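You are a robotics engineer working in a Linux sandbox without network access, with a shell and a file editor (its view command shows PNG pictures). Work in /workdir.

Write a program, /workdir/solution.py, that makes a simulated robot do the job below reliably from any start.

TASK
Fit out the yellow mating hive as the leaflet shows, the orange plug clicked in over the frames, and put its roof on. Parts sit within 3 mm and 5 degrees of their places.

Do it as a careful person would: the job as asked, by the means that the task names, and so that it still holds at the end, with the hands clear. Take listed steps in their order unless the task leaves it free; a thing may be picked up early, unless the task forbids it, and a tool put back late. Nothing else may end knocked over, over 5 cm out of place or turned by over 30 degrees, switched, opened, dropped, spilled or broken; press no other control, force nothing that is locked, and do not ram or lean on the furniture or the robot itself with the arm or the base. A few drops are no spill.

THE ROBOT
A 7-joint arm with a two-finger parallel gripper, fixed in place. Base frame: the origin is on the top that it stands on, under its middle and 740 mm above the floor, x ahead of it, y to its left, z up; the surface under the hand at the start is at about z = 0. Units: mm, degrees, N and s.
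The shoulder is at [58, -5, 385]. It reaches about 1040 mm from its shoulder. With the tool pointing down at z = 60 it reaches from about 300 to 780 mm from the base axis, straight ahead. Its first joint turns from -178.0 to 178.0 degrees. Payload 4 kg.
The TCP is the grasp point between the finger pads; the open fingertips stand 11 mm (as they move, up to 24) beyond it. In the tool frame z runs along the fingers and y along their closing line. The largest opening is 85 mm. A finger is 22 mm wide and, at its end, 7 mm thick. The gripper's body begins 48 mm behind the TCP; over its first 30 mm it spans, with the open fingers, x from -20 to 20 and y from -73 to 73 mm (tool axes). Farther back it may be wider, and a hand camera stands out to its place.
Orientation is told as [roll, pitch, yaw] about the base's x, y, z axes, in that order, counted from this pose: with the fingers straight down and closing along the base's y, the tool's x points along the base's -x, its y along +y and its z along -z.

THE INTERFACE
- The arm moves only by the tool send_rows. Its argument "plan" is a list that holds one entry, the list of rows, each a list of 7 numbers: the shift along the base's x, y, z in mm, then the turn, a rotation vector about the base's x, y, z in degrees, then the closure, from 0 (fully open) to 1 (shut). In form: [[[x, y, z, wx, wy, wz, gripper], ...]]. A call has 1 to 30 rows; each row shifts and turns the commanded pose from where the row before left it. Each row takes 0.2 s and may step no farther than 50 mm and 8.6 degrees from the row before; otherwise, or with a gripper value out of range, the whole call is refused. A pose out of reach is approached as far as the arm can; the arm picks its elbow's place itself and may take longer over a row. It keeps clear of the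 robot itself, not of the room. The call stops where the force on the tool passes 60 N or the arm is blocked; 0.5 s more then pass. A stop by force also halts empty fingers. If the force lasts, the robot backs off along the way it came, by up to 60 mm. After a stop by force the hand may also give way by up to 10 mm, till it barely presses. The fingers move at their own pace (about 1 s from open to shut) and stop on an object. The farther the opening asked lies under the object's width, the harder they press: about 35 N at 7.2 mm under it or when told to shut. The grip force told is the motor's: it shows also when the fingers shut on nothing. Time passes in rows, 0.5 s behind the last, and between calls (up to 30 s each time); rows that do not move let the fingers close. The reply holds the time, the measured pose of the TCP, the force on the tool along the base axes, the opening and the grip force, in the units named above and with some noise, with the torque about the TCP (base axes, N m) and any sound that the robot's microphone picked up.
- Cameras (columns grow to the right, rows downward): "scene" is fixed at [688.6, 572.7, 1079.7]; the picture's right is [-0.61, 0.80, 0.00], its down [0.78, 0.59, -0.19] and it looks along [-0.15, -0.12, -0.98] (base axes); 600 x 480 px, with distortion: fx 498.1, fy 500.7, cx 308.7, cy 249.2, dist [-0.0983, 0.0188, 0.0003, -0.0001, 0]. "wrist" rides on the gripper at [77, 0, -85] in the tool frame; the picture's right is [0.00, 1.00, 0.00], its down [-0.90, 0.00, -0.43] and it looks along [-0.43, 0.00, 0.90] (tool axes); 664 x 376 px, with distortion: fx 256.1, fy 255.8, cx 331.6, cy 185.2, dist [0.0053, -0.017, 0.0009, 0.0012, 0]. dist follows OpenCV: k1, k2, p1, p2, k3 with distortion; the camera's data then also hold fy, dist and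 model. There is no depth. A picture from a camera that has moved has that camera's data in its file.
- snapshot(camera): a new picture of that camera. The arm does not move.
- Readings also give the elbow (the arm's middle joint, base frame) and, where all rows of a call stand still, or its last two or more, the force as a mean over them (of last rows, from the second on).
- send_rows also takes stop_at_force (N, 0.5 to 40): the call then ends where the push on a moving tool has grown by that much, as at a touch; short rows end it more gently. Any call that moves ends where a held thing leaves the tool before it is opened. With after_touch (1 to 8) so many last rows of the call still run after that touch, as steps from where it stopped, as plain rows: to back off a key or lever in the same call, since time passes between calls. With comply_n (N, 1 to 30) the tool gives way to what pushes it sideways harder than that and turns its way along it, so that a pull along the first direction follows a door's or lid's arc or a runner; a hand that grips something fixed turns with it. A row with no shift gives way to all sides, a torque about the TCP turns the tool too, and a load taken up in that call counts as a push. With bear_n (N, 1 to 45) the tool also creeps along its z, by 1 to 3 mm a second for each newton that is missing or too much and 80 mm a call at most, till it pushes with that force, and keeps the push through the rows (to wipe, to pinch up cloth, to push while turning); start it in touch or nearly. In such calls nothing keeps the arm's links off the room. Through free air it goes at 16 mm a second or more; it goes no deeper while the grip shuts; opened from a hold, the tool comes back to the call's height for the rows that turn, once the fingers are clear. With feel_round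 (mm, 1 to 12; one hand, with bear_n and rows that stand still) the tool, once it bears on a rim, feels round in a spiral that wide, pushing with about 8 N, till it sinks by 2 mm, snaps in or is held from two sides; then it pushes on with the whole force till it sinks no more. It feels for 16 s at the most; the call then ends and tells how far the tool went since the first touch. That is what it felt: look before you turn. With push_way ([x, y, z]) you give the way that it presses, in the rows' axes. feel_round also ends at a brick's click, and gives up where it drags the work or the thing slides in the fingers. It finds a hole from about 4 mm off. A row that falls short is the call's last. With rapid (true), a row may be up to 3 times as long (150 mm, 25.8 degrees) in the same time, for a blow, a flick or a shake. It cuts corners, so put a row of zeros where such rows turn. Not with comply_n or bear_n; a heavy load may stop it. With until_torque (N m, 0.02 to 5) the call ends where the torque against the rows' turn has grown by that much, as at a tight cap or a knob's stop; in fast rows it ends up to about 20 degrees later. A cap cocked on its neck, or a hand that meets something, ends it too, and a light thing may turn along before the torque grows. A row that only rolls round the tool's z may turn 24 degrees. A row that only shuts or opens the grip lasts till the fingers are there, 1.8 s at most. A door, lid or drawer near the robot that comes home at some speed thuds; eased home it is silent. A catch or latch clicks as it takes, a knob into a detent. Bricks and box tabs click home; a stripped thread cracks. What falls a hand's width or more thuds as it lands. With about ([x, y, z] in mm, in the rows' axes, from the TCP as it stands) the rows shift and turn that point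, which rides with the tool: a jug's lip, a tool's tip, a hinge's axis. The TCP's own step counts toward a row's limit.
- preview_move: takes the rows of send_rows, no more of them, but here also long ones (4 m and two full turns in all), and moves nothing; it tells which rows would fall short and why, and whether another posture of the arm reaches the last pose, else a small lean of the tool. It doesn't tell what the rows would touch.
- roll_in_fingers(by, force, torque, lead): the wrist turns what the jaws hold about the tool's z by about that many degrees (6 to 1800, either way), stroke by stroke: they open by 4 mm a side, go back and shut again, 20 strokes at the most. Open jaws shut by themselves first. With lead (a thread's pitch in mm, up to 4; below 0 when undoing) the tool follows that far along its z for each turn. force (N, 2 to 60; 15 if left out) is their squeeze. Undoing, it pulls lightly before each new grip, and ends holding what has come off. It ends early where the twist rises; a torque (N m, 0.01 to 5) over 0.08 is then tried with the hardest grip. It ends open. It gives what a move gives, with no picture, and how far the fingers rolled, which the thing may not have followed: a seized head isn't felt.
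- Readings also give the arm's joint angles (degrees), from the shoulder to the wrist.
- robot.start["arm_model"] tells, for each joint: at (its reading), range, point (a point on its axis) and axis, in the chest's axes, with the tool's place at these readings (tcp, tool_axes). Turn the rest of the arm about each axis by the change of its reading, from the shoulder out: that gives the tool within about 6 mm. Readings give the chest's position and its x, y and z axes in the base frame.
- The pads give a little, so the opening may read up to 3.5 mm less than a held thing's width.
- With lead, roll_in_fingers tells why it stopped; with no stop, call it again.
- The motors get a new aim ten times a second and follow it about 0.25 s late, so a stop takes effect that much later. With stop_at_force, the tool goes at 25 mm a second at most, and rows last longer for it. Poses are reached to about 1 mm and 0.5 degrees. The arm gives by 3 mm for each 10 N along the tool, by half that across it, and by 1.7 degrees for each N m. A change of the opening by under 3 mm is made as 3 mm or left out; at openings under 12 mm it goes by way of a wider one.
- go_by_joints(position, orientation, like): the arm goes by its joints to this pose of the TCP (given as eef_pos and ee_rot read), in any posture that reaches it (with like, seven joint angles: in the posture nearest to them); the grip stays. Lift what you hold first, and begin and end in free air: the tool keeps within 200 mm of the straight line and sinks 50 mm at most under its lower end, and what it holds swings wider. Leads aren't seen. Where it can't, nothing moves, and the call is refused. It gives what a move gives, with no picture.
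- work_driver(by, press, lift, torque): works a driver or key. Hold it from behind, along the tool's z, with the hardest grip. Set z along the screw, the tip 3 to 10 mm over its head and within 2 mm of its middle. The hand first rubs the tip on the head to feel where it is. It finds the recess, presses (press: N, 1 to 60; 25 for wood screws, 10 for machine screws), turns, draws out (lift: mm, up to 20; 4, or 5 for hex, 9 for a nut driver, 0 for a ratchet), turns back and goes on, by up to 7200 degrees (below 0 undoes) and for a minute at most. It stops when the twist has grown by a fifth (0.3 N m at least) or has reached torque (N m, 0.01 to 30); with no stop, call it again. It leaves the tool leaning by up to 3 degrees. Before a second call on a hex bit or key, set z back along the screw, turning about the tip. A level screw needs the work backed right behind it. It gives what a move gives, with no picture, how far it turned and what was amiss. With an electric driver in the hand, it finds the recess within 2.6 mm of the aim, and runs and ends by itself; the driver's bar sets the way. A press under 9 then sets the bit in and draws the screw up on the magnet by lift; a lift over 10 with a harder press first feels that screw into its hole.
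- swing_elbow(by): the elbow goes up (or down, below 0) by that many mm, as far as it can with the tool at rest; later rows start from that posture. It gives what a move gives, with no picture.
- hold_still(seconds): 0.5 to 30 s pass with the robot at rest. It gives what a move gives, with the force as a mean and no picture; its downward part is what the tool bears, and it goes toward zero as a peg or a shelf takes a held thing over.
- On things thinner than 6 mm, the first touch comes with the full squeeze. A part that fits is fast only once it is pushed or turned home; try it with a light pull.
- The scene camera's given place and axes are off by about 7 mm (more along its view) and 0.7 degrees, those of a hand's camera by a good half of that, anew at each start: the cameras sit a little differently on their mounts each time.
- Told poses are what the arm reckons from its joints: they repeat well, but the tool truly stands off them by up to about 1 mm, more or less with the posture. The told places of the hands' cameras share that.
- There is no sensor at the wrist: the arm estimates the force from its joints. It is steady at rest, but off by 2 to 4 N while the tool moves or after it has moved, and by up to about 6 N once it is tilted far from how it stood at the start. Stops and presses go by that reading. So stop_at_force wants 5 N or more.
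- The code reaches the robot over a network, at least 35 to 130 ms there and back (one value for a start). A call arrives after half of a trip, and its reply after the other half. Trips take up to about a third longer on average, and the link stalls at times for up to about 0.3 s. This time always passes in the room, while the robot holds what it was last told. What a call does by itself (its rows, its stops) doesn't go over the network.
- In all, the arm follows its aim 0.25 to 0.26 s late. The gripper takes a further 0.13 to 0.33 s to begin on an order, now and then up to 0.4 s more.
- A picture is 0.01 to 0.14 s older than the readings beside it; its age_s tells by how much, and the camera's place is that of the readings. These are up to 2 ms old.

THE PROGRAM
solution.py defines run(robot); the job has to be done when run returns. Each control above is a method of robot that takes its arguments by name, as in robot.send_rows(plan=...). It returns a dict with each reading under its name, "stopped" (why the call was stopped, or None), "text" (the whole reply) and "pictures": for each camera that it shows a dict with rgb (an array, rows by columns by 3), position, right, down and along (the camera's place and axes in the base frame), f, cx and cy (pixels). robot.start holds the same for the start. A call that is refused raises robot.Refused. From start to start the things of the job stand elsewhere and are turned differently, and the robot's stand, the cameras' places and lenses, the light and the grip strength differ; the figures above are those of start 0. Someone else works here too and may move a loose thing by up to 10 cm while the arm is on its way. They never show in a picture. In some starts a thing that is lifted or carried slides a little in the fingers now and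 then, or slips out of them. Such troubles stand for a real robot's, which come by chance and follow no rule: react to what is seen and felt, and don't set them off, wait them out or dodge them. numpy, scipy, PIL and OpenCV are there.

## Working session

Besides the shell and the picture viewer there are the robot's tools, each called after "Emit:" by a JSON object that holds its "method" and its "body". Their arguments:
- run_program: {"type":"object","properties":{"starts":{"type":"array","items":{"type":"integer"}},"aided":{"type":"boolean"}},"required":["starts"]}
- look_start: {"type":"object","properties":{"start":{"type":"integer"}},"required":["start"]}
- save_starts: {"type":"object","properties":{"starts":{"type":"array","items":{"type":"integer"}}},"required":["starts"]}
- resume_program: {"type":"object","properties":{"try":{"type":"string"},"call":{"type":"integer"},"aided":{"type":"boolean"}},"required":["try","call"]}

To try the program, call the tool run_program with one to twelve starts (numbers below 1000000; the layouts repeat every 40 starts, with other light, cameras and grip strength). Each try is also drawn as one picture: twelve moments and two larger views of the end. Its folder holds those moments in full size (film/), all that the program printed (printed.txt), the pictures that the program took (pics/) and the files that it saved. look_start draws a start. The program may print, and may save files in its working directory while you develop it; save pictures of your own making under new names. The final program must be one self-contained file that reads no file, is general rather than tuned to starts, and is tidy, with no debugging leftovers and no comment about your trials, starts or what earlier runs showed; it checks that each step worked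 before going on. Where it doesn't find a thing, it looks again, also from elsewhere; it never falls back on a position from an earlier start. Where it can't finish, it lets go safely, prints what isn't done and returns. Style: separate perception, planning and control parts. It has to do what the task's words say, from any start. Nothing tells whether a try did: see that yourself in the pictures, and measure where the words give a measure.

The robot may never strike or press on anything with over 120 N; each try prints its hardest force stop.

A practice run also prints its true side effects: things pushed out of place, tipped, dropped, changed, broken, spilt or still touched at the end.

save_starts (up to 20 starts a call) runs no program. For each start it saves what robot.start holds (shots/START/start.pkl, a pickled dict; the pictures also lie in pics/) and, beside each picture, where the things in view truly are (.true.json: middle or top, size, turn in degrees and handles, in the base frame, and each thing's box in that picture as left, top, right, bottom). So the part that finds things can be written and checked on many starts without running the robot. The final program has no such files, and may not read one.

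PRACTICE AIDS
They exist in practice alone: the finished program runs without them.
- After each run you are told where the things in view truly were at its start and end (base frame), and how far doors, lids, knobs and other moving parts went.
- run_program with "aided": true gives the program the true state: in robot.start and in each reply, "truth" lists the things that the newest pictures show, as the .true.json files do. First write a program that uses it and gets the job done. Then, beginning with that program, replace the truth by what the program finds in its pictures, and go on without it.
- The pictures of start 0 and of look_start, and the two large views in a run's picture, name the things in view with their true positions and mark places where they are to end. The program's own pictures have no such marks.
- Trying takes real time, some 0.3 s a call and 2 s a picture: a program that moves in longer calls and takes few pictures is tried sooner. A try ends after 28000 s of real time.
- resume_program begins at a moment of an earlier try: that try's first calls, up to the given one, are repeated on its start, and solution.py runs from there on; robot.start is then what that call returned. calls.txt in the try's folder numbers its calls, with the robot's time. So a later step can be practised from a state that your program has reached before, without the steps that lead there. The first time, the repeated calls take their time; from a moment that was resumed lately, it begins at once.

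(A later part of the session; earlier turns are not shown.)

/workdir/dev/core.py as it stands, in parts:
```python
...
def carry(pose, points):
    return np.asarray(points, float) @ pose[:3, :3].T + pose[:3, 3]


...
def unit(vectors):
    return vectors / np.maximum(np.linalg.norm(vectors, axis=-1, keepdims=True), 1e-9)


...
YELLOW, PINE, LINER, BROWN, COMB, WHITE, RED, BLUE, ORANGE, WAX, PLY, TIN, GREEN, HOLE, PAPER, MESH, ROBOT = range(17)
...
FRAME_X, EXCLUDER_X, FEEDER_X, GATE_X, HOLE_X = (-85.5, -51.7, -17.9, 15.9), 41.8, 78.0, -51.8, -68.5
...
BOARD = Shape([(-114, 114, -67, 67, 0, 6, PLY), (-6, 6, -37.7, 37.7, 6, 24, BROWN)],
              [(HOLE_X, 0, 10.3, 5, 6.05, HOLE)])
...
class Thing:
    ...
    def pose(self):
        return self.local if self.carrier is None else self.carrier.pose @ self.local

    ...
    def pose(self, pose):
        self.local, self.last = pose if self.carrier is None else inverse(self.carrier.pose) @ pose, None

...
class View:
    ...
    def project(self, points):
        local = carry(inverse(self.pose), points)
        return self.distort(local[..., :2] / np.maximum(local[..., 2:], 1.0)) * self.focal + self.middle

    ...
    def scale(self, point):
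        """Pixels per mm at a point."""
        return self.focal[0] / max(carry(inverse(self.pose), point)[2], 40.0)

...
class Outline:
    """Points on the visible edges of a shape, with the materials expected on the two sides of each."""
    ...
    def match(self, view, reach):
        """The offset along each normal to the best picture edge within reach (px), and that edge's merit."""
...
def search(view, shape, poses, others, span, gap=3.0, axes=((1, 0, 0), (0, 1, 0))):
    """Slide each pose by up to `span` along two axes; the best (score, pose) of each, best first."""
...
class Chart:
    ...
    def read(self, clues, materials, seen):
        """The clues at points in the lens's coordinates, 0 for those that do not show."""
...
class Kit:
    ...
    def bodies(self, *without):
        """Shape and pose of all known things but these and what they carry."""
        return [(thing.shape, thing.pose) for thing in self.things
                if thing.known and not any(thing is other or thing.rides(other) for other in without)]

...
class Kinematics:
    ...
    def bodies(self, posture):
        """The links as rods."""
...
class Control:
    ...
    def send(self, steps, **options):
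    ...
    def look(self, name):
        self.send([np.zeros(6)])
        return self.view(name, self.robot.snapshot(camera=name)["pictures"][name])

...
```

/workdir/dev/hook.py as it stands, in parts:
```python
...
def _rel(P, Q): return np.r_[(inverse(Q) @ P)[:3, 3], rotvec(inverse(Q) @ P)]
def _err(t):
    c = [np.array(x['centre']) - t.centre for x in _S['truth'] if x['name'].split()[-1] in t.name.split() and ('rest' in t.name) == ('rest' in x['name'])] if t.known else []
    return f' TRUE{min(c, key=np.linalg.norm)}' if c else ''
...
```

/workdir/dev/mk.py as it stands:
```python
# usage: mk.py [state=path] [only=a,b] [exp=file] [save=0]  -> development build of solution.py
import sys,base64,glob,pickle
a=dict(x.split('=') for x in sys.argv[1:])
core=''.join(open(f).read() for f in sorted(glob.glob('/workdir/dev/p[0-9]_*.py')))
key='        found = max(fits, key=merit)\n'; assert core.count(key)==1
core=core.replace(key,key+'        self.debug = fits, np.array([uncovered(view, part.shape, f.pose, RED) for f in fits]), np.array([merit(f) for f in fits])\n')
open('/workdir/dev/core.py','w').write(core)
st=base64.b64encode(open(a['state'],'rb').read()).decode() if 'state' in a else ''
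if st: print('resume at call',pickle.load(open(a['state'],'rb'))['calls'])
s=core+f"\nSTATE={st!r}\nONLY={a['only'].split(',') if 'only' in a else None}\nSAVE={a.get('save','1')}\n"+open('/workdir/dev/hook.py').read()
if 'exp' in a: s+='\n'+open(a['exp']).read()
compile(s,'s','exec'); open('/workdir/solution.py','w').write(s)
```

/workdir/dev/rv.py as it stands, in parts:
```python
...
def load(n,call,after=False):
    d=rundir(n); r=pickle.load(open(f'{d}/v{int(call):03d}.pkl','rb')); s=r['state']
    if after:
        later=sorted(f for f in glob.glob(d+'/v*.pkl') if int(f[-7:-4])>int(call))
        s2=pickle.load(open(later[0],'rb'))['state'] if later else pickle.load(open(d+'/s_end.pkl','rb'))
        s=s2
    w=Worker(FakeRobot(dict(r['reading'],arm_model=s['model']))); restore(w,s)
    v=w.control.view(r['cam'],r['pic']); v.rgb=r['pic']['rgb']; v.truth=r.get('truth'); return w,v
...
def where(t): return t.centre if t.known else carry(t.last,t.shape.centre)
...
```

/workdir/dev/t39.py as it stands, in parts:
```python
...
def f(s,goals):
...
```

```bash
cd /workdir/dev; export OMP_NUM_THREADS=1; sed -n 470,476p ../runs/027_start51/calls.txt | cut -c1-140; python - <<'E'
import pickle
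s=pickle.load(open('../runs/027_start51/v474.pkl','rb'))['state']; s['calls']=474; pickle.dump(s,open('/tmp/s474.pkl','wb'))
E
cat > e7.py <<'E'
def experiment(w):
    c=w.control; w.plan=None
    print('before',c.pose[:3,3],c.reading['force'])
    c.send([np.zeros(6)]*2, bear_n=8, feel_round=4, push_way=[0,0,-1])
    print(c.reading['text']); print('after',c.pose[:3,3],c.reading['force'])
    c.aim=c.pose
    v=c.look('wrist'); print('plug in board',_rel(w.kit.plug.pose,w.kit.board.pose),_err(w.kit.plug))
E
python mk.py state=/tmp/s474.pkl exp=e7.py
```

```text
470 638.9 s send_rows
471 639.8 s send_rows
472 643.0 s send_rows
473 643.8 s send_rows
474 643.9 s snapshot
475 646.9 s send_rows
476 647.7 s send_rows
resume at call 474
```

Emit:
{"method": "resume_program", "body": {"try": "027_start51", "call": 474, "aided": true}}

```text
start 51: the program ran to its end; ended at 662 s after 3 calls; force stops 0; side effects: pw cell is still touched; pw hive is still touched; picture: runs/028_start51/film.png
truly, at the start (base frame, mm): yellow mating hive middle [495.0, 437.0, 57.0], turned 9.0 degrees; little comb frame middle [259.0, 439.0, 51.0], turned 163.0 degrees; little comb frame middle [221.0, 451.0, 51.0], turned 163.0 degrees; little comb frame middle [182.0, 462.0, 51.0], turned 163.0 degrees; little comb frame middle [144.0, 473.0, 51.0], turned 163.0 degrees; white queen excluder middle [108.0, 484.0, 55.0], turned 163.0 degrees; red entrance gate middle [120.0, 572.0, 3.0], turned -91.0 degrees; blue bee feeder middle [300.0, 275.0, 45.0], turned -178.0 degrees; plywood crown board middle [790.0, 237.0, 12.0], turned -2.0 degrees; tin hive roof middle [807.0, 446.0, 31.0], turned -176.0 degrees; orange cell plug middle [417.0, 265.0, 14.0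], turned -74.0 degrees; slotted frame holder middle [167.0, 467.0, 15.0], turned 163.0 degrees; wooden plug rest middle [230.0, 245.0, 12.0], turned 180.0 degrees
truly, at the end (base frame, mm): yellow mating hive middle [491.0, 438.0, 57.0], turned 8.0 degrees; little comb frame middle [439.0, 446.0, 65.0], turned 8.0 degrees; red entrance gate middle [450.0, 361.0, 52.0], turned 8.0 degrees; plywood crown board middle [490.0, 454.0, 120.0], turned 8.0 degrees; tin hive roof middle [807.0, 446.0, 31.0], turned -176.0 degrees; orange cell plug middle [422.0, 443.0, 117.0], turned 160.0 degrees; slotted frame holder middle [167.0, 467.0, 15.0], turned 163.0 degrees; wooden plug rest middle [230.0, 245.0, 12.0], turned 180.0 degrees; hive leaflet middle [409.0, 59.0, 133.0], turned -171.0 degrees
before [400.6 450.4 133.6] [-1.6, -2.6, 3.7]
time: 661.1
eef_pos: [400.9, 450.3, 133.2]
ee_rot: [-145.6, 86.2, 15.1]
force: [-3.8, -6.6, 7.7]
mean force: [-2.33, -3.73, 9.34]
wrist_torque: [-0.1, 0.78, 1.15]
gripper_width: 27.6
gripper_force: 31.7
joint angles: [100.2, 91.2, 30.2, 67.5, 51.8, 79.7, -148.4]
elbow: [-9.0, 414.9, 373.0]
joints allow a turn about the tool's z of: [30.0, -330.0]
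the tool went since the first touch: [0.2, 0.0, -0.2]
chest position: [0.0, 0.2, 384.8]
chest axes: [[1.0, 0.0, 0.0001], [0.0, 1.0, 0.0001], [-0.0001, -0.0001, 1.0]]
after [400.9 450.3 133.2] [-3.8, -6.6, 7.7]
plug in board [-68.4   1.7  10.6   0.7   0.7 -28. ]  TRUE[ 0.1 -0.6  0.1]
[477  662s] END cpu 1 shots 1
```

```bash
cd /workdir/dev; export OMP_NUM_THREADS=1; cat > t43.py <<'E'
from rv import *
import re,core
rows=[]
for d in sorted(glob.glob('/workdir/runs/027_start*')):
    s=d.split('start')[-1]; L=open(d+'/log.txt').read(); a=int(re.search(r'\[\s*(\d+)[^\n]*> insert crown',L).group(1)); b=int(re.search(r'\[\s*(\d+)[^\n]*== roof',L).group(1)); n=0
    for c in sorted(int(f[-7:-4]) for f in glob.glob(d+'/v*.pkl')):
        if not a<c<b: continue
        w,v=load('27.'+s,c,True); k=w.kit
        if v.tool is None or k.board.carrier is not k.hive: continue
        others=k.bodies(k.board)+[(k.plug.shape,k.plug.pose)]*(k.plug.carrier is k.board)+v.robot
        o=Outline(v,BOARD,k.board.pose,others,1.5); m=(o.inner==HOLE)|(o.outer==HOLE)
        if m.sum()<10: continue
        off,merit=o.match(v,4); sign=np.where(o.inner[m]==HOLE,1,-1); P=o.points[m]; rad=unit(P[:,:2]-(HOLE_X,0))
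        W=carry(k.board.pose,P); J=np.stack([np.sum((v.project(W+.1*k.board.pose[:3,i])-o.uv[m])*o.normal[m],1)/.1 for i in(0,1)],1)
        A=np.c_[J,(J*rad).sum(1)]; wt=np.minimum(merit[m]/.4,1); x=np.zeros(3)
        for _ in range(5): u=wt/(1+((off[m]-A@x)/.6)**2); x=np.linalg.lstsq(A*u[:,None],off[m]*u,rcond=None)[0]
        arc=1-np.linalg.norm(rad.mean(0))
        if arc>.7 and n<3: n+=1; print(s,c,m.sum(),f'arc {arc:.2f} px/mm {o.scale[m].mean():.1f} dx,dy,dr',x,'merit',merit[m].mean().round(2))
E
python t43.py 2>&1 | tail -40
```

```text
40 468 73 arc 0.98 px/mm 1.2 dx,dy,dr [-0.3  -0.07  0.  ] merit 2.15
43 404 109 arc 1.00 px/mm 1.7 dx,dy,dr [ 0.26 -0.02 -0.04] merit 2.1
43 408 68 arc 1.00 px/mm 1.2 dx,dy,dr [-0.02  0.29 -0.01] merit 2.13
47 356 71 arc 0.99 px/mm 1.1 dx,dy,dr [-0.14 -0.2  -0.02] merit 2.09
48 416 97 arc 1.00 px/mm 1.6 dx,dy,dr [ 0.49  1.42 -0.11] merit 2.17
48 420 68 arc 0.99 px/mm 1.2 dx,dy,dr [-0.41  0.41  0.18] merit 2.16
48 454 85 arc 0.99 px/mm 1.5 dx,dy,dr [-0.28  0.01 -0.09] merit 2.01
50 549 91 arc 0.98 px/mm 1.7 dx,dy,dr [ 0.1   1.94 -0.24] merit 2.15
50 553 74 arc 0.97 px/mm 1.3 dx,dy,dr [ 0.06  0.15 -0.07] merit 2.08
51 409 72 arc 0.99 px/mm 1.2 dx,dy,dr [-0.38  0.08 -0.1 ] merit 2.17
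51 461 35 arc 0.92 px/mm 1.7 dx,dy,dr [0.62 0.19 0.39] merit 1.0
51 467 27 arc 0.75 px/mm 1.6 dx,dy,dr [ 1.17 -0.43  1.18] merit 1.7
52 393 109 arc 0.99 px/mm 1.7 dx,dy,dr [ 0.73  0.5  -0.17] merit 2.08
52 397 73 arc 0.99 px/mm 1.2 dx,dy,dr [-0.09  0.33 -0.03] merit 2.07
58 416 113 arc 1.00 px/mm 1.7 dx,dy,dr [ 0.25 -0.84 -0.16] merit 2.16
58 420 73 arc 0.98 px/mm 1.3 dx,dy,dr [ 0.21 -0.2   0.11] merit 2.16
59 386 113 arc 0.99 px/mm 1.9 dx,dy,dr [-1.81  0.19 -0.31] merit 2.16
59 390 71 arc 0.98 px/mm 1.3 dx,dy,dr [-0.16  0.21  0.08] merit 2.15
59 426 12 arc 0.84 px/mm 1.6 dx,dy,dr [ 2.47 -1.13  0.22] merit 1.64
61 370 103 arc 0.99 px/mm 1.6 dx,dy,dr [ 0.01 -0.65 -0.12] merit 2.15
61 374 68 arc 0.99 px/mm 1.2 dx,dy,dr [-0.17 -0.07  0.01] merit 2.14
62 410 69 arc 1.00 px/mm 1.1 dx,dy,dr [-0.16 -0.09 -0.01] merit 2.08
62 448 28 arc 0.70 px/mm 1.5 dx,dy,dr [0.09 2.27 1.03] merit 1.8
63 383 116 arc 0.98 px/mm 2.0 dx,dy,dr [ 0.59  0.22 -0.21] merit 2.09
63 387 75 arc 1.00 px/mm 1.3 dx,dy,dr [-0.03 -0.   -0.1 ] merit 1.82
63 454 23 arc 0.73 px/mm 1.7 dx,dy,dr [-0.66  0.23  0.58] merit 1.59
```

```bash
cd /workdir/dev; wc -l p[0-9]_*.py; cat p7_job.py
```

```text
   124 p1_geometry.py
   294 p2_models.py
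   501 p3_vision.py
   416 p4_kit.py
   671 p5_planning.py
   144 p6_control.py
   567 p7_job.py
  2717 total


# =============================================================================
# The job: looking, taking, placing, and the steps of the leaflet
# =============================================================================

HANG, ROOF_SEAT = 107.8, 101.5  # heights in the hive of the frames' tops and of the roof's lower edge

# A part, the thing that takes it, its seat there, and the places relative to that thing at which it may be let go.
# The first look at the two is taken from one of the `peeks`: steps to the side, along the closing line and along
# the base's y. `sight` tells whether the wrist camera, at a point in the part's frame, sees the part go in.
# `leeway` is how far off the part may seem: most seats hold their parts more closely than a picture can tell.
Fitting = collections.namedtuple("Fitting", "thing base seat places peeks sight leeway",
                                 defaults=[[(0, 0)], lambda camera: True, 4.0])


def fittings_of(kit):
    """The leaflet's steps."""
    def either_way(thing, seat, entry, low, *more, falls=(0,)):
        places = [Place(raised(seat, fall) @ twin, entry - fall, low - fall, fall / 40)
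                  for fall in falls for twin in thing.twins]
        return Fitting(thing, kit.hive, seat, places, *more)

    # The gate is let go with its foot against the wall, a little way into its guides, and slides home.
    slots = [Place(shift(GATE_X, -74.2, GUIDE_TOP - depth) @ turn(x=np.degrees(0.8 / depth)),
                   RIM + 11 - GUIDE_TOP + depth, depth + 7, 12 / depth) for depth in (22, 17, 13, 10, 7)]
    # Where fingers that hold a hanging part well have no room, it slides the last of its way.
    falls, hole = (0, 5.5, 9, 12.5), shift(HOLE_X, 0, 6)
    return [
        Fitting(kit.gate, kit.hive, shift(GATE_X, -74.5, FLOOR) @ turn(x=1.2), slots,
                [(0, -8)], lambda camera: camera[1] < -8),
        either_way(kit.feeder, shift(FEEDER_X, 0, FLOOR), 116, 85),
        either_way(kit.excluder, shift(EXCLUDER_X, 0, HANG), 114, 21, falls=falls),
        *[either_way(frame, shift(x, 0, HANG), 105, 21, falls=falls) for frame, x in zip(kit.frames, FRAME_X[::-1])],
        either_way(kit.board, shift(z=HANG), 25, 11, [(-50, 0), (50, 0)], lambda camera: camera[2] > 75, 3.2),
        Fitting(kit.plug, kit.board, hole, [Place(hole @ turn(z=yaw), 34, 23) for yaw in range(0, 360, 30)],
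                [(-45, 0), (45, 0)], lambda camera: camera[2] > 60),
        either_way(kit.roof, shift(z=ROOF_SEAT), 45, 36, [(-130, 0), (130, 0)], lambda camera: camera[2] > 110, 2.5)]


def nearest_seat(fitting):
    """Of the ways in which a part can sit in its seat, the one that is nearest to how it is turned."""
    seats = [fitting.seat @ twin for twin in fitting.thing.twins]
    return min(seats, key=lambda seat: apart(fitting.base.pose @ seat, fitting.thing.pose)[1])


class Worker:
    def __init__(self, robot):
        self.kit = Kit()
        self.control = Control(robot, self.kit.hand)
        self.planner = Planner(self.control.arm, self.kit)
        self.fittings = fittings_of(self.kit)
        self.held, self.plan = None, None
        self.goal = None  # the tool pose that the hand is making for
        self.home = np.eye(4)  # where the hive belongs, in its own frame

    # ---- getting about

    def router(self):
        load = self.held and (self.held.shape, self.held.local)
        return Router(self.control.arm, self.kit.obstacles(self.kit.hand), min(self.control.opening, 85), load)

    def follow(self, route):
        for leg in route[1]:
            if apart(self.control.pose, leg[-1])[0] > 1 or len(leg) > 1:
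                self.control.move(leg)

    def travel(self, end, onward=()):
        """Go through free air to a pose, in a posture from which the arm can follow the poses onward."""
        self.travel_to_any([(end, onward)])

    def travel_to_any(self, goals):
        """Go to one of the first (pose, poses onward), if possible without a change of posture; its number."""
        control, router = self.control, self.router()
        for number, (end, onward) in enumerate(goals[:12]):
            courses = self.planner.courses(self.held, end @ self.held.local) if self.held else []
            for course in courses[:24] + [None]:
                if route := router.route(control.posture[None], control.pose, end, onward, course):
                    self.follow(route)
                    return number
        route = router.route(control.posture[None], control.pose, router.hub(control.pose))
        if route:
            self.follow(route)
        else:
            control.feel([router.aloft(control.pose, 300)], 15)
        if router.aloft(control.pose, 250)[2, 3] < control.pose[2, 3] + 1:
            for number, (end, onward) in enumerate(goals[:20]):
                for stations, route in router.swings(control.posture, (router.hub(end), control.pose), end, onward):
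                    if all(map(control.swing, stations)):
                        self.follow(route)
                        return number
        raise Trouble("there is no free way")

    # ---- looking

    def visit(self, target, distance, earlier=()):
        """Take a picture of a point with the wrist camera, from elsewhere than the earlier ones."""
        poses = self.planner.vantages(target, distance, self.control.pose, [view.tool for view in earlier])
        self.travel_to_any([(pose, ()) for pose in poses])
        return self.control.look("wrist")

    def calibrate(self, scene):
        """Calibrate both cameras on the hive, which the scene camera has found; whether that has worked."""
        kit, views, sightings = self.kit, [scene], [self.kit.hive.pose]
        for distance in (300, 240, 240):
            views.append(self.visit(kit.hive.centre, distance, views[1:]))
            found = kit.sight_hive(views[-1])
            if found.share < 0.6:
                return False
            sightings.append(found.pose)
            kit.hive.pose = upright(found.pose)
        kit.hive.pose = sightings[0]
        if kit.calibrate(views, sightings):
            for view in views[1:]:
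                kit.learn(view)
            kit.update(scene)
            kit.update(self.control.look("scene"))
        return kit.hive.sure

    def survey(self):
        """Find the things and calibrate the cameras; the arm moves out of the way where that fails."""
        kit, control = self.kit, self.control
        for side in (-25, 50, -25, -25, None):
            scene = control.look("scene")
            kit.update(scene)
            if kit.hive.known and self.calibrate(scene):
                break
            if side is None:
                raise Hopeless("the hive is not to be seen")
            for camera in control.cameras.values():
                camera.reset()
            hub = self.router().hub(control.pose)
            control.feel(through([control.pose, hub, turned_about(hub, control.arm.shoulder, z=side)]))
        for thing in kit.loose():
            if not thing.known and thing is not kit.rest:
                self.hunt(thing)
        kit.mark_bench()

    def review(self, view, target):
        """Bring a thing up to date, and what stands near it, but for the parts that have been fitted."""
        kit, centre = self.kit, target.centre
        for thing in kit.things:
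            near = thing.known and thing.shape.distance(carry(inverse(thing.pose), [centre]))[0] < 90
            if near and (thing is target or not thing.rides(kit.hive)) and kit.track(view, thing) is False:
                thing.doubt()
        kit.learn(view)

    def inspect(self, thing):
        """Find a thing on the table in a close picture, or lose it."""
        views = []
        while len(views) < 2 and not thing.sure and thing.levelled(thing.pose) is not None:
            views.append(self.visit(thing.centre, 170 + thing.shape.radius, views))
            like = thing.levelled(thing.pose) if thing is self.kit.hive else None
            found = self.kit.find(views[-1], thing, (thing.centre[:2], 130), like)
            if found.share > 0.55 and (thing not in self.kit.parts or self.kit.plausible(thing, found.pose)):
                thing.pose, thing.sure = found.pose, True
                self.review(views[-1], thing)
        if not thing.sure:
            thing.lose()

    def examine(self, site, thing):
        """Look at a place from several sides, till a lost part is found there."""
        kit, views = self.kit, []
        while len(views) < 5 and not thing.known:
            views.append(self.visit(np.r_[site, 50], 290, views))
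            for other in kit.standing():
                kit.track(views[-1], other)
            kit.learn(views[-1], but=(YELLOW, LINER))
            if len(views) >= 3:
                kit.recover(views, site)
        for view, other in itertools.product(views, kit.standing()):
            if not other.sure:
                kit.track(view, other)

    def hunt(self, thing):
        """Look for a lost thing: round its last place, where the scene camera shows its colours, then all over."""
        kit = self.kit
        middle = (kit.hive.pose if kit.hive.known else kit.hive.last)[:3, 3] * (1, 1, 0)
        if thing in kit.parts and thing.last is not None:
            sites = []
            for pose in thing.hints[::-1]:
                site = carry(pose, thing.shape.centre)[:2]
                if not thing.known and all(np.linalg.norm(site - other) > 150 for other in sites):
                    sites.append(site)
                    self.examine(site, thing)
            if not thing.known:
                self.control.feel([self.router().hub(self.control.pose)])
                pose = kit.quest([self.control.look("scene")], thing, middle[:2], 600).best([])[0]
                if kit.inland(pose[:2, 3]) > -150:
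                    self.examine(carry(pose, thing.shape.centre)[:2], thing)
        for back, aside in ((None, None), (250, 200), (250, -200), (0, 250), (-150, 0), (0, -250)):
            if thing.known:
                return
            if back is None:
                kit.spot(self.control.look("scene"), thing)
            else:
                site = middle - back * unit(middle) + aside * np.cross(UP, unit(middle))
                kit.spot(self.visit(site, 430), thing, (site[:2], 380))
            if thing.known:
                self.inspect(thing)

    def locate(self, thing):
        """Make sure of where a part is, and of what is round it."""
        kit = self.kit
        kit.update(self.control.look("scene"))
        for other in dict.fromkeys([thing.carrier or thing, kit.hive] + kit.things):
            needed = other in (thing.carrier or thing, kit.hive)
            if needed and other.known and not other.sure:
                self.inspect(other)
            if not other.known and other.carrier is None and (needed or other.last is not None):
                self.hunt(other)
                other.last = other.last if needed else None
        if not kit.hive.known:
            raise Missing("the hive is not to be seen")

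    def seated(self, fitting):
        thing, base = fitting.thing, fitting.base
        if thing is self.kit.plug and thing.carrier is base and self.control.clicked:
            return True
        return thing.known and thing.sure and base.known \
            and np.less(thing.offset(thing.pose, base.pose @ fitting.seat), (fitting.leeway, 4.8)).all()

    def verify(self, *fittings):
        """Measure parts that should be in their seats, looking from elsewhere where they do not seem to be."""
        kit, views = self.kit, []
        target = np.mean([carry(each.base.pose @ each.seat, each.thing.shape.centre) for each in fittings], 0)
        for fitting in fittings:
            fitting.thing.sure = False
        for number in range(3):
            open_ones = [fitting for fitting in fittings if not self.seated(fitting)]
            if not open_ones:
                return
            views.append(self.visit(target, 230, views) if number or len(fittings) > 1 else self.control.look("wrist"))
            if kit.track(views[-1], kit.hive) is not False:
                for fitting in open_ones:
                    kit.track(views[-1], fitting.thing)
        for fitting in fittings:
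            if not fitting.thing.sure:
                fitting.thing.doubt()

    # ---- taking and placing

    def pinch(self, thing, plan):
        """Close the fingers on a thing; False if it or the hive is no longer where the plan has it."""
        kit, control, way = self.kit, self.control, plan.taking.way
        tool = self.goal = plan.start @ plan.grip.before
        control.set_opening(plan.taking.opening)
        self.travel(raised(tool, HOVER, way), [tool, raised(tool, HOVER, way)] + plan.onward)
        before = {other: other.pose for other in kit.things if other.known}
        self.review(control.look("wrist"), thing)
        if thing.known and not thing.sure:
            thing.doubt()
        if not thing.sure or not all(other.known for other in before) \
                or not all(within(other.pose, before[other], 8, 6) for other in (thing, kit.hive)):
            return False
        tool = thing.pose @ plan.grip.before
        if min(hand_clearance(raised(tool, height, way), plan.taking.opening, kit.obstacles(thing))
               for height in (0, 35)) < -1.5:
            raise Trouble(f"there is no room for the hand at the {thing.name}")
        control.settle(raised(tool, 35, way))
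        if not control.feel([tool], 5, stop_at_force=8):
            control.settle(tool)
        if within(control.pose, tool, 3, 3):
            control.set_opening(0)
            if -min(4.5, 0.8 * plan.grip.width) < control.opening - plan.grip.width < 2.5:
                return True
            control.set_opening(plan.taking.opening)
        control.move([raised(control.pose, HOVER, way)], 15)
        thing.doubt()
        raise Trouble(f"the {thing.name} could not be gripped")

    def lift(self, thing, plan):
        self.held, self.plan = thing, plan._replace(start=thing.pose)
        thing.carrier, thing.local = self.kit.hand, inverse(plan.grip.tool)
        self.control.move([raised(self.control.aim, HOVER, plan.taking.way)], 10)
        self.goal = plan.place.pose @ plan.grip.tool

    def shunt(self, fitting, sequel):
        """Slide the hive by its rim, well within what counts as its place, so that there is a move for a part."""
        control, hive = self.control, self.kit.hive
        plan = self.planner.shunt(fitting, hive.pose @ self.home, sequel)
        if plan is None:
            raise Hopeless(f"the {fitting.thing.name} cannot be brought to its place")
        if not self.pinch(hive, plan):
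            return
        home = hive.pose @ self.home
        with contextlib.suppress(Dropped):
            for _ in range(3):
                grip = inverse(hive.pose) @ control.pose
                lag = shift(*(control.aim - control.pose)[:2, 3])
                stop = control.feel([lag @ plan.place.pose @ grip], 4, stop_at_force=30)
                hive.pose = control.pose @ inverse(grip)
                if not self.kit.track(control.look("wrist"), hive) or stop or within(hive.pose, plan.place.pose, 3, 3):
                    break
        control.set_opening(plan.leaving.opening + 8)
        control.aim = control.pose
        control.move([raised(control.pose, HOVER)], 10)
        hive.sure = False
        self.inspect(hive)
        self.home = inverse(hive.pose if hive.known else hive.last) @ home

    def gauge(self, base=None):
        """Measure the held part and the thing that takes it in one picture; what `track` says of that thing."""
        view = self.control.look("wrist")
        if not self.kit.gauge(view, self.held) and self.control.opening < max(self.plan.grip.width - 5, 1):
            raise Dropped(f"the {self.held.name} is no longer in the fingers")
        self.kit.learn(view)
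        if base is None:
            return None
        seen = self.kit.track(view, self.kit.hive)
        return seen if base is self.kit.hive else self.kit.track(view, base)

    def let_go(self, opening, carrier, way=UP):
        control = self.control
        control.set_opening(opening)
        self.held.ride(carrier)
        self.held.sure, self.held = False, None
        control.move([raised(control.pose, HOVER, way)], 10)

    def lay_down(self, pose, opening, way=UP):
        """Set the held thing down in a pose."""
        control, thing = self.control, self.held
        self.travel(raised(pose, 30, way) @ inverse(thing.local), [pose @ inverse(thing.local)])
        self.gauge()
        tool = pose @ inverse(thing.local)
        control.settle(raised(tool, 30, way))
        if not control.feel([raised(tool, 6, way)], 4, stop_at_force=8):
            control.feel([raised(tool, -1.5)], 1.5, stop_at_force=6)
        self.let_go(opening, None, way)
        if within(thing.pose, pose, 5, 5):
            thing.pose = pose
        if thing.levelled(thing.pose) is None:
            thing.doubt()

    def holding(self, fitting, height=0.0, aside=(0, 0, 0)):
        """The tool pose that has the held part over its place."""
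        return shift(*aside) @ raised(fitting.base.pose @ self.plan.place.local, height) @ inverse(self.held.local)

    def approach(self, fitting):
        """Bring the held part near its place, to where one picture shows both."""
        kit, control, base, place = self.kit, self.control, fitting.base, self.plan.place
        tool, router = functools.partial(self.holding, fitting), self.router()
        asides = [a * unit(tool()[:3, 1] * (1, 1, 0)) + b * base.pose[:3, 1] for a, b in fitting.peeks]
        asides.sort(key=lambda aside: self.planner.peril(self.held, (base.centre + aside)[:2], router.bodies) - min(
            control.arm.slack(tool(place.entry, aside)), 4 * router.free([tool(place.entry, aside)]), 60) / 60)
        asides, checked = asides + [(0, 0, 0)], False
        for _ in range(5):
            aim = tool()
            if not within(control.pose, tool(place.entry, asides[0]), 15, 8):
                goals = [(tool(place.entry, aside), [tool(place.low), aim]) for aside in asides]
                asides.insert(0, asides.pop(self.travel_to_any(goals)))
            control.settle(tool(place.entry, asides[0]))
            seen = self.gauge(base)
            if not (seen or seen is None and checked):
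                control.move([router.aloft(control.pose, 230)])
                kit.update(control.look("scene"))
                kit.track(self.visit(kit.hive.centre, 330), kit.hive)
                checked = kit.hive.sure
            elif within(tool(), aim, 4, 2.5):
                return control.settle(tool(place.entry, asides[0]))
        raise Trouble(f"the {base.name} is not to be seen under the {self.held.name}")

    def insert(self, fitting):
        """Lower the held part into its place, measuring both on the way, and let it go."""
        kit, control, thing, base, place = self.kit, self.control, self.held, fitting.base, self.plan.place
        tool, bearing = functools.partial(self.holding, fitting), base.pose[:3, 1] * 1.5 * (thing is kit.gate)
        self.approach(fitting)
        detour = []
        for dodge in (0, 1.6, -1.6, 3.2, -3.2, 0):
            if not control.feel(detour + [tool(place.low)], 5, stop_at_force=8):
                self.gauge(base)
                control.settle(tool(place.low))
                if not control.feel([tool(place.low - 4, bearing), tool(min(place.low - 4, 25), bearing)], 3,
                                    stop_at_force=7):
                    control.feel([tool(-1.5, bearing)], 1.5, stop_at_force=7)
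                self.gauge(base)
                missing = (control.pose - tool())[:3, 3]
                if np.hypot(*missing[:2]) < 2.5 and missing[2] < 3.5 and apart(control.pose, tool())[1] < 4:
                    self.let_go(self.plan.leaving.opening, base)
                    thing.hints.append(thing.pose)
                    thing.local = thing.seat = nearest_seat(fitting)
                    return
            control.move([raised(control.pose, 12)])
            self.gauge(base)
            height, aside = max((control.pose - tool())[2, 3], place.low), dodge * base.pose[:3, 1]
            detour = [tool(height - 26, aside)] * int(height - 26 > place.low)
            control.settle(tool(height, aside * len(detour)))
        raise Trouble(f"the {thing.name} does not go in")

    def put_back(self):
        """Set the held thing down where it was taken, or else on whatever is under it."""
        control, plan = self.control, self.plan
        control.feel([self.router().aloft(control.pose, 137)], 5, stop_at_force=15)
        try:
            self.lay_down(plan.start, plan.taking.opening, plan.taking.way)
        except Dropped:
            raise
        except Trouble:
            control.feel([raised(control.pose, -self.held.centre[2])], stop_at_force=6)
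            control.set_opening(plan.taking.opening)

    def regain(self, trouble):
        """Get the hand empty and clear after a trouble."""
        if not isinstance(trouble, Dropped):
            self.planner.failures += [self.goal] * (self.goal is not None)
            if self.held is not None:
                with contextlib.suppress(Dropped):
                    self.put_back()
        if self.held is not None:
            self.held.doubt()
            self.held = None
        self.control.feel([self.router().aloft(self.control.pose, 150)])

    def persist(self, move, *arguments):
        """Make a move again and again while it returns False or meets with trouble."""
        trouble, patience = Trouble("the parts do not stay in their places"), 24
        while patience > 0:
            try:
                self.goal, patience = None, patience - 1
                if move(*arguments) is not False:
                    return
            except Hopeless:
                raise
            except Trouble as error:
                trouble, patience = error, patience - 7 * isinstance(error, Missing)
                self.regain(error)
        raise trouble

    # ---- the steps

    def bring(self, fitting, plan):
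        """Carry out a plan that takes a part to its seat or to the table."""
        if self.pinch(fitting.thing, plan):
            fitting.thing.hints = [fitting.thing.pose, fitting.base.pose @ fitting.seat]
            self.lift(fitting.thing, plan)
            if plan.place.local is None:
                self.lay_down(plan.place.pose, plan.leaving.opening)
            else:
                self.insert(fitting)
                self.verify(fitting)

    def rake(self, thing, stroke):
        """Draw or push a thing along with the shut fingertips."""
        control, start, move = self.control, stroke.start, shift(*(stroke.end - stroke.start)[:3, 3])
        self.goal = start
        control.set_opening(0)
        self.travel(raised(start, HOVER), [start, stroke.end])
        control.settle(raised(start, 40))
        if stroke.bearing:
            control.settle(raised(start, 12))
            control.feel([raised(start, -10)], 1.5, stop_at_force=5)
            control.feel([move @ control.pose], 5, bear_n=3)
        else:
            control.feel([start], 3, stop_at_force=6)
            control.feel([move @ raised(control.pose, 0.5)], 5, stop_at_force=9)
            control.feel([raised(control.pose, -5, unit(move[:3, 3]))])
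        control.move([raised(control.pose, HOVER)], 10)
        control.set_opening(60)
        thing.hints.append(move @ thing.pose)
        thing.lose()

    def free(self, fitting):
        """Get a part out into the open; a frame from the rack, or the hive, may have to make room for that."""
        kit, planner, thing, ready = self.kit, self.planner, fitting.thing, self.planner.ready_rests(fitting)
        neighbours = [other for other in self.fittings if other.thing.carrier is kit.rack and other is not fitting
                      and np.linalg.norm(other.thing.centre - thing.centre) < 150 and not kit.over_hive(thing)]
        if plan := planner.clear_away(thing, ready):
            self.bring(fitting, plan)
            thing.astray = not (thing.known and any(thing.pose[2, :3] @ rest[2, :3] > 0.99 for rest in ready))
        elif stroke := planner.rake(thing, self.control.pose):
            self.rake(thing, stroke)
        else:
            for other in sorted(neighbours, key=lambda other: np.linalg.norm(other.thing.centre - thing.centre)):
                if plan := planner.choose(other, other.thing.handles):
                    self.bring(other, plan)
                    return thing.lose()
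            if HIVE.distance(carry(inverse(kit.hive.pose), [thing.centre]))[0] > 160:
                raise Hopeless(f"the {thing.name} cannot be got at")
            self.shunt(fitting, lambda: planner.clear_away(thing, ready) or planner.rake(thing, self.control.pose))
            thing.lose()

    def advance(self, fitting):
        """One move towards getting a part into its seat; parts that have fallen over the hive come away first."""
        thing, planner = fitting.thing, self.planner
        self.locate(thing)
        if self.seated(fitting):
            return thing.ride(fitting.base, nearest_seat(fitting))
        strays = [other for other in itertools.takewhile(lambda other: other is not fitting, self.fittings[::-1])
                  if self.kit.over_hive(other.thing) and not self.seated(other)]
        if strays:
            return self.free(max(strays, key=lambda other: other.thing.centre[2]))
        if not thing.known:
            raise Missing(f"the {thing.name} is not to be seen")
        thing.pose = thing.squared(thing.pose)
        plan, over_hive = planner.choose(fitting, thing.handles), self.kit.over_hive(thing)
        if plan is None and (over_hive or thing.astray):
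            plan = planner.choose(fitting, thing.handles + thing.spares)
        if plan:
            return self.bring(fitting, plan)
        if over_hive or thing.astray and planner.ready_rests(fitting):
            return self.free(fitting)
        return self.shunt(fitting, lambda: planner.choose(fitting, thing.handles))

    def complete(self, fittings):
        """Whether these parts all sit in their seats; if not, a move is made towards that."""
        for a, b in itertools.permutations(self.fittings, 2):
            if a.thing.shape is b.thing.shape and self.seated(a._replace(thing=b.thing)) and not self.seated(a):
                a.thing.swap(b.thing)
        missing = [fitting for fitting in fittings if not self.seated(fitting)]
        if missing:
            self.advance(missing[0])
        return not missing

    def press_plug(self):
        """Press on the plug's head with the shut fingertips."""
        plug, control = self.kit.plug, self.control
        control.set_opening(0)
        pokes = self.planner.pokes(carry(plug.pose, (0, 0, 16)), control.pose, self.kit.obstacles(), 5)
        self.travel_to_any([(raised(tool, 40), [raised(tool, -5)]) for tool in pokes])
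        tool = self.goal = raised(control.aim, -40)
        control.settle(raised(tool, 10))
        control.feel([raised(tool, -4)], 1.5, stop_at_force=6)
        control.press(52)
        control.move([raised(tool, 70)])
        control.set_opening(60)

    def fit_plug(self, fittings):
        self.control.clicked = False
        for _ in range(4):
            self.persist(self.complete, fittings)
            if not self.control.clicked:
                self.persist(self.press_plug)
            self.persist(self.verify, *fittings[-2:])
            if self.control.clicked:
                return
        raise Trouble("the plug does not click in")

    def recheck(self, fittings):
        """Before the hive is covered, put right what has been disturbed in it."""
        self.persist(self.verify, *fittings[1:])
        self.persist(self.complete, fittings)

    def withdraw(self):
        self.control.feel([self.router().aloft(self.control.pose, 260)])

    def steps(self):
        """The steps of the job, as (name, function)."""
        kit, fittings = self.kit, self.fittings
        steps = [("survey", functools.partial(self.persist, self.survey))]
        for count, fitting in enumerate(fittings):
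            if fitting.thing is kit.board:
                steps.append(("check of the inside", functools.partial(self.recheck, fittings[:count])))
            step = self.fit_plug if fitting.thing is kit.plug else functools.partial(self.persist, self.complete)
            steps.append((fitting.thing.name, functools.partial(step, fittings[:count + 1])))
        return steps


def run(robot):
    worker = Worker(robot)
    steps = worker.steps()
    for number, (_, step) in enumerate(steps):
        try:
            step()
        except (Trouble, robot.Refused) as trouble:
            print(f"Stopped: {trouble}. Not done: {', '.join(name for name, _ in steps[number:])}.")
            break
    worker.withdraw()
```

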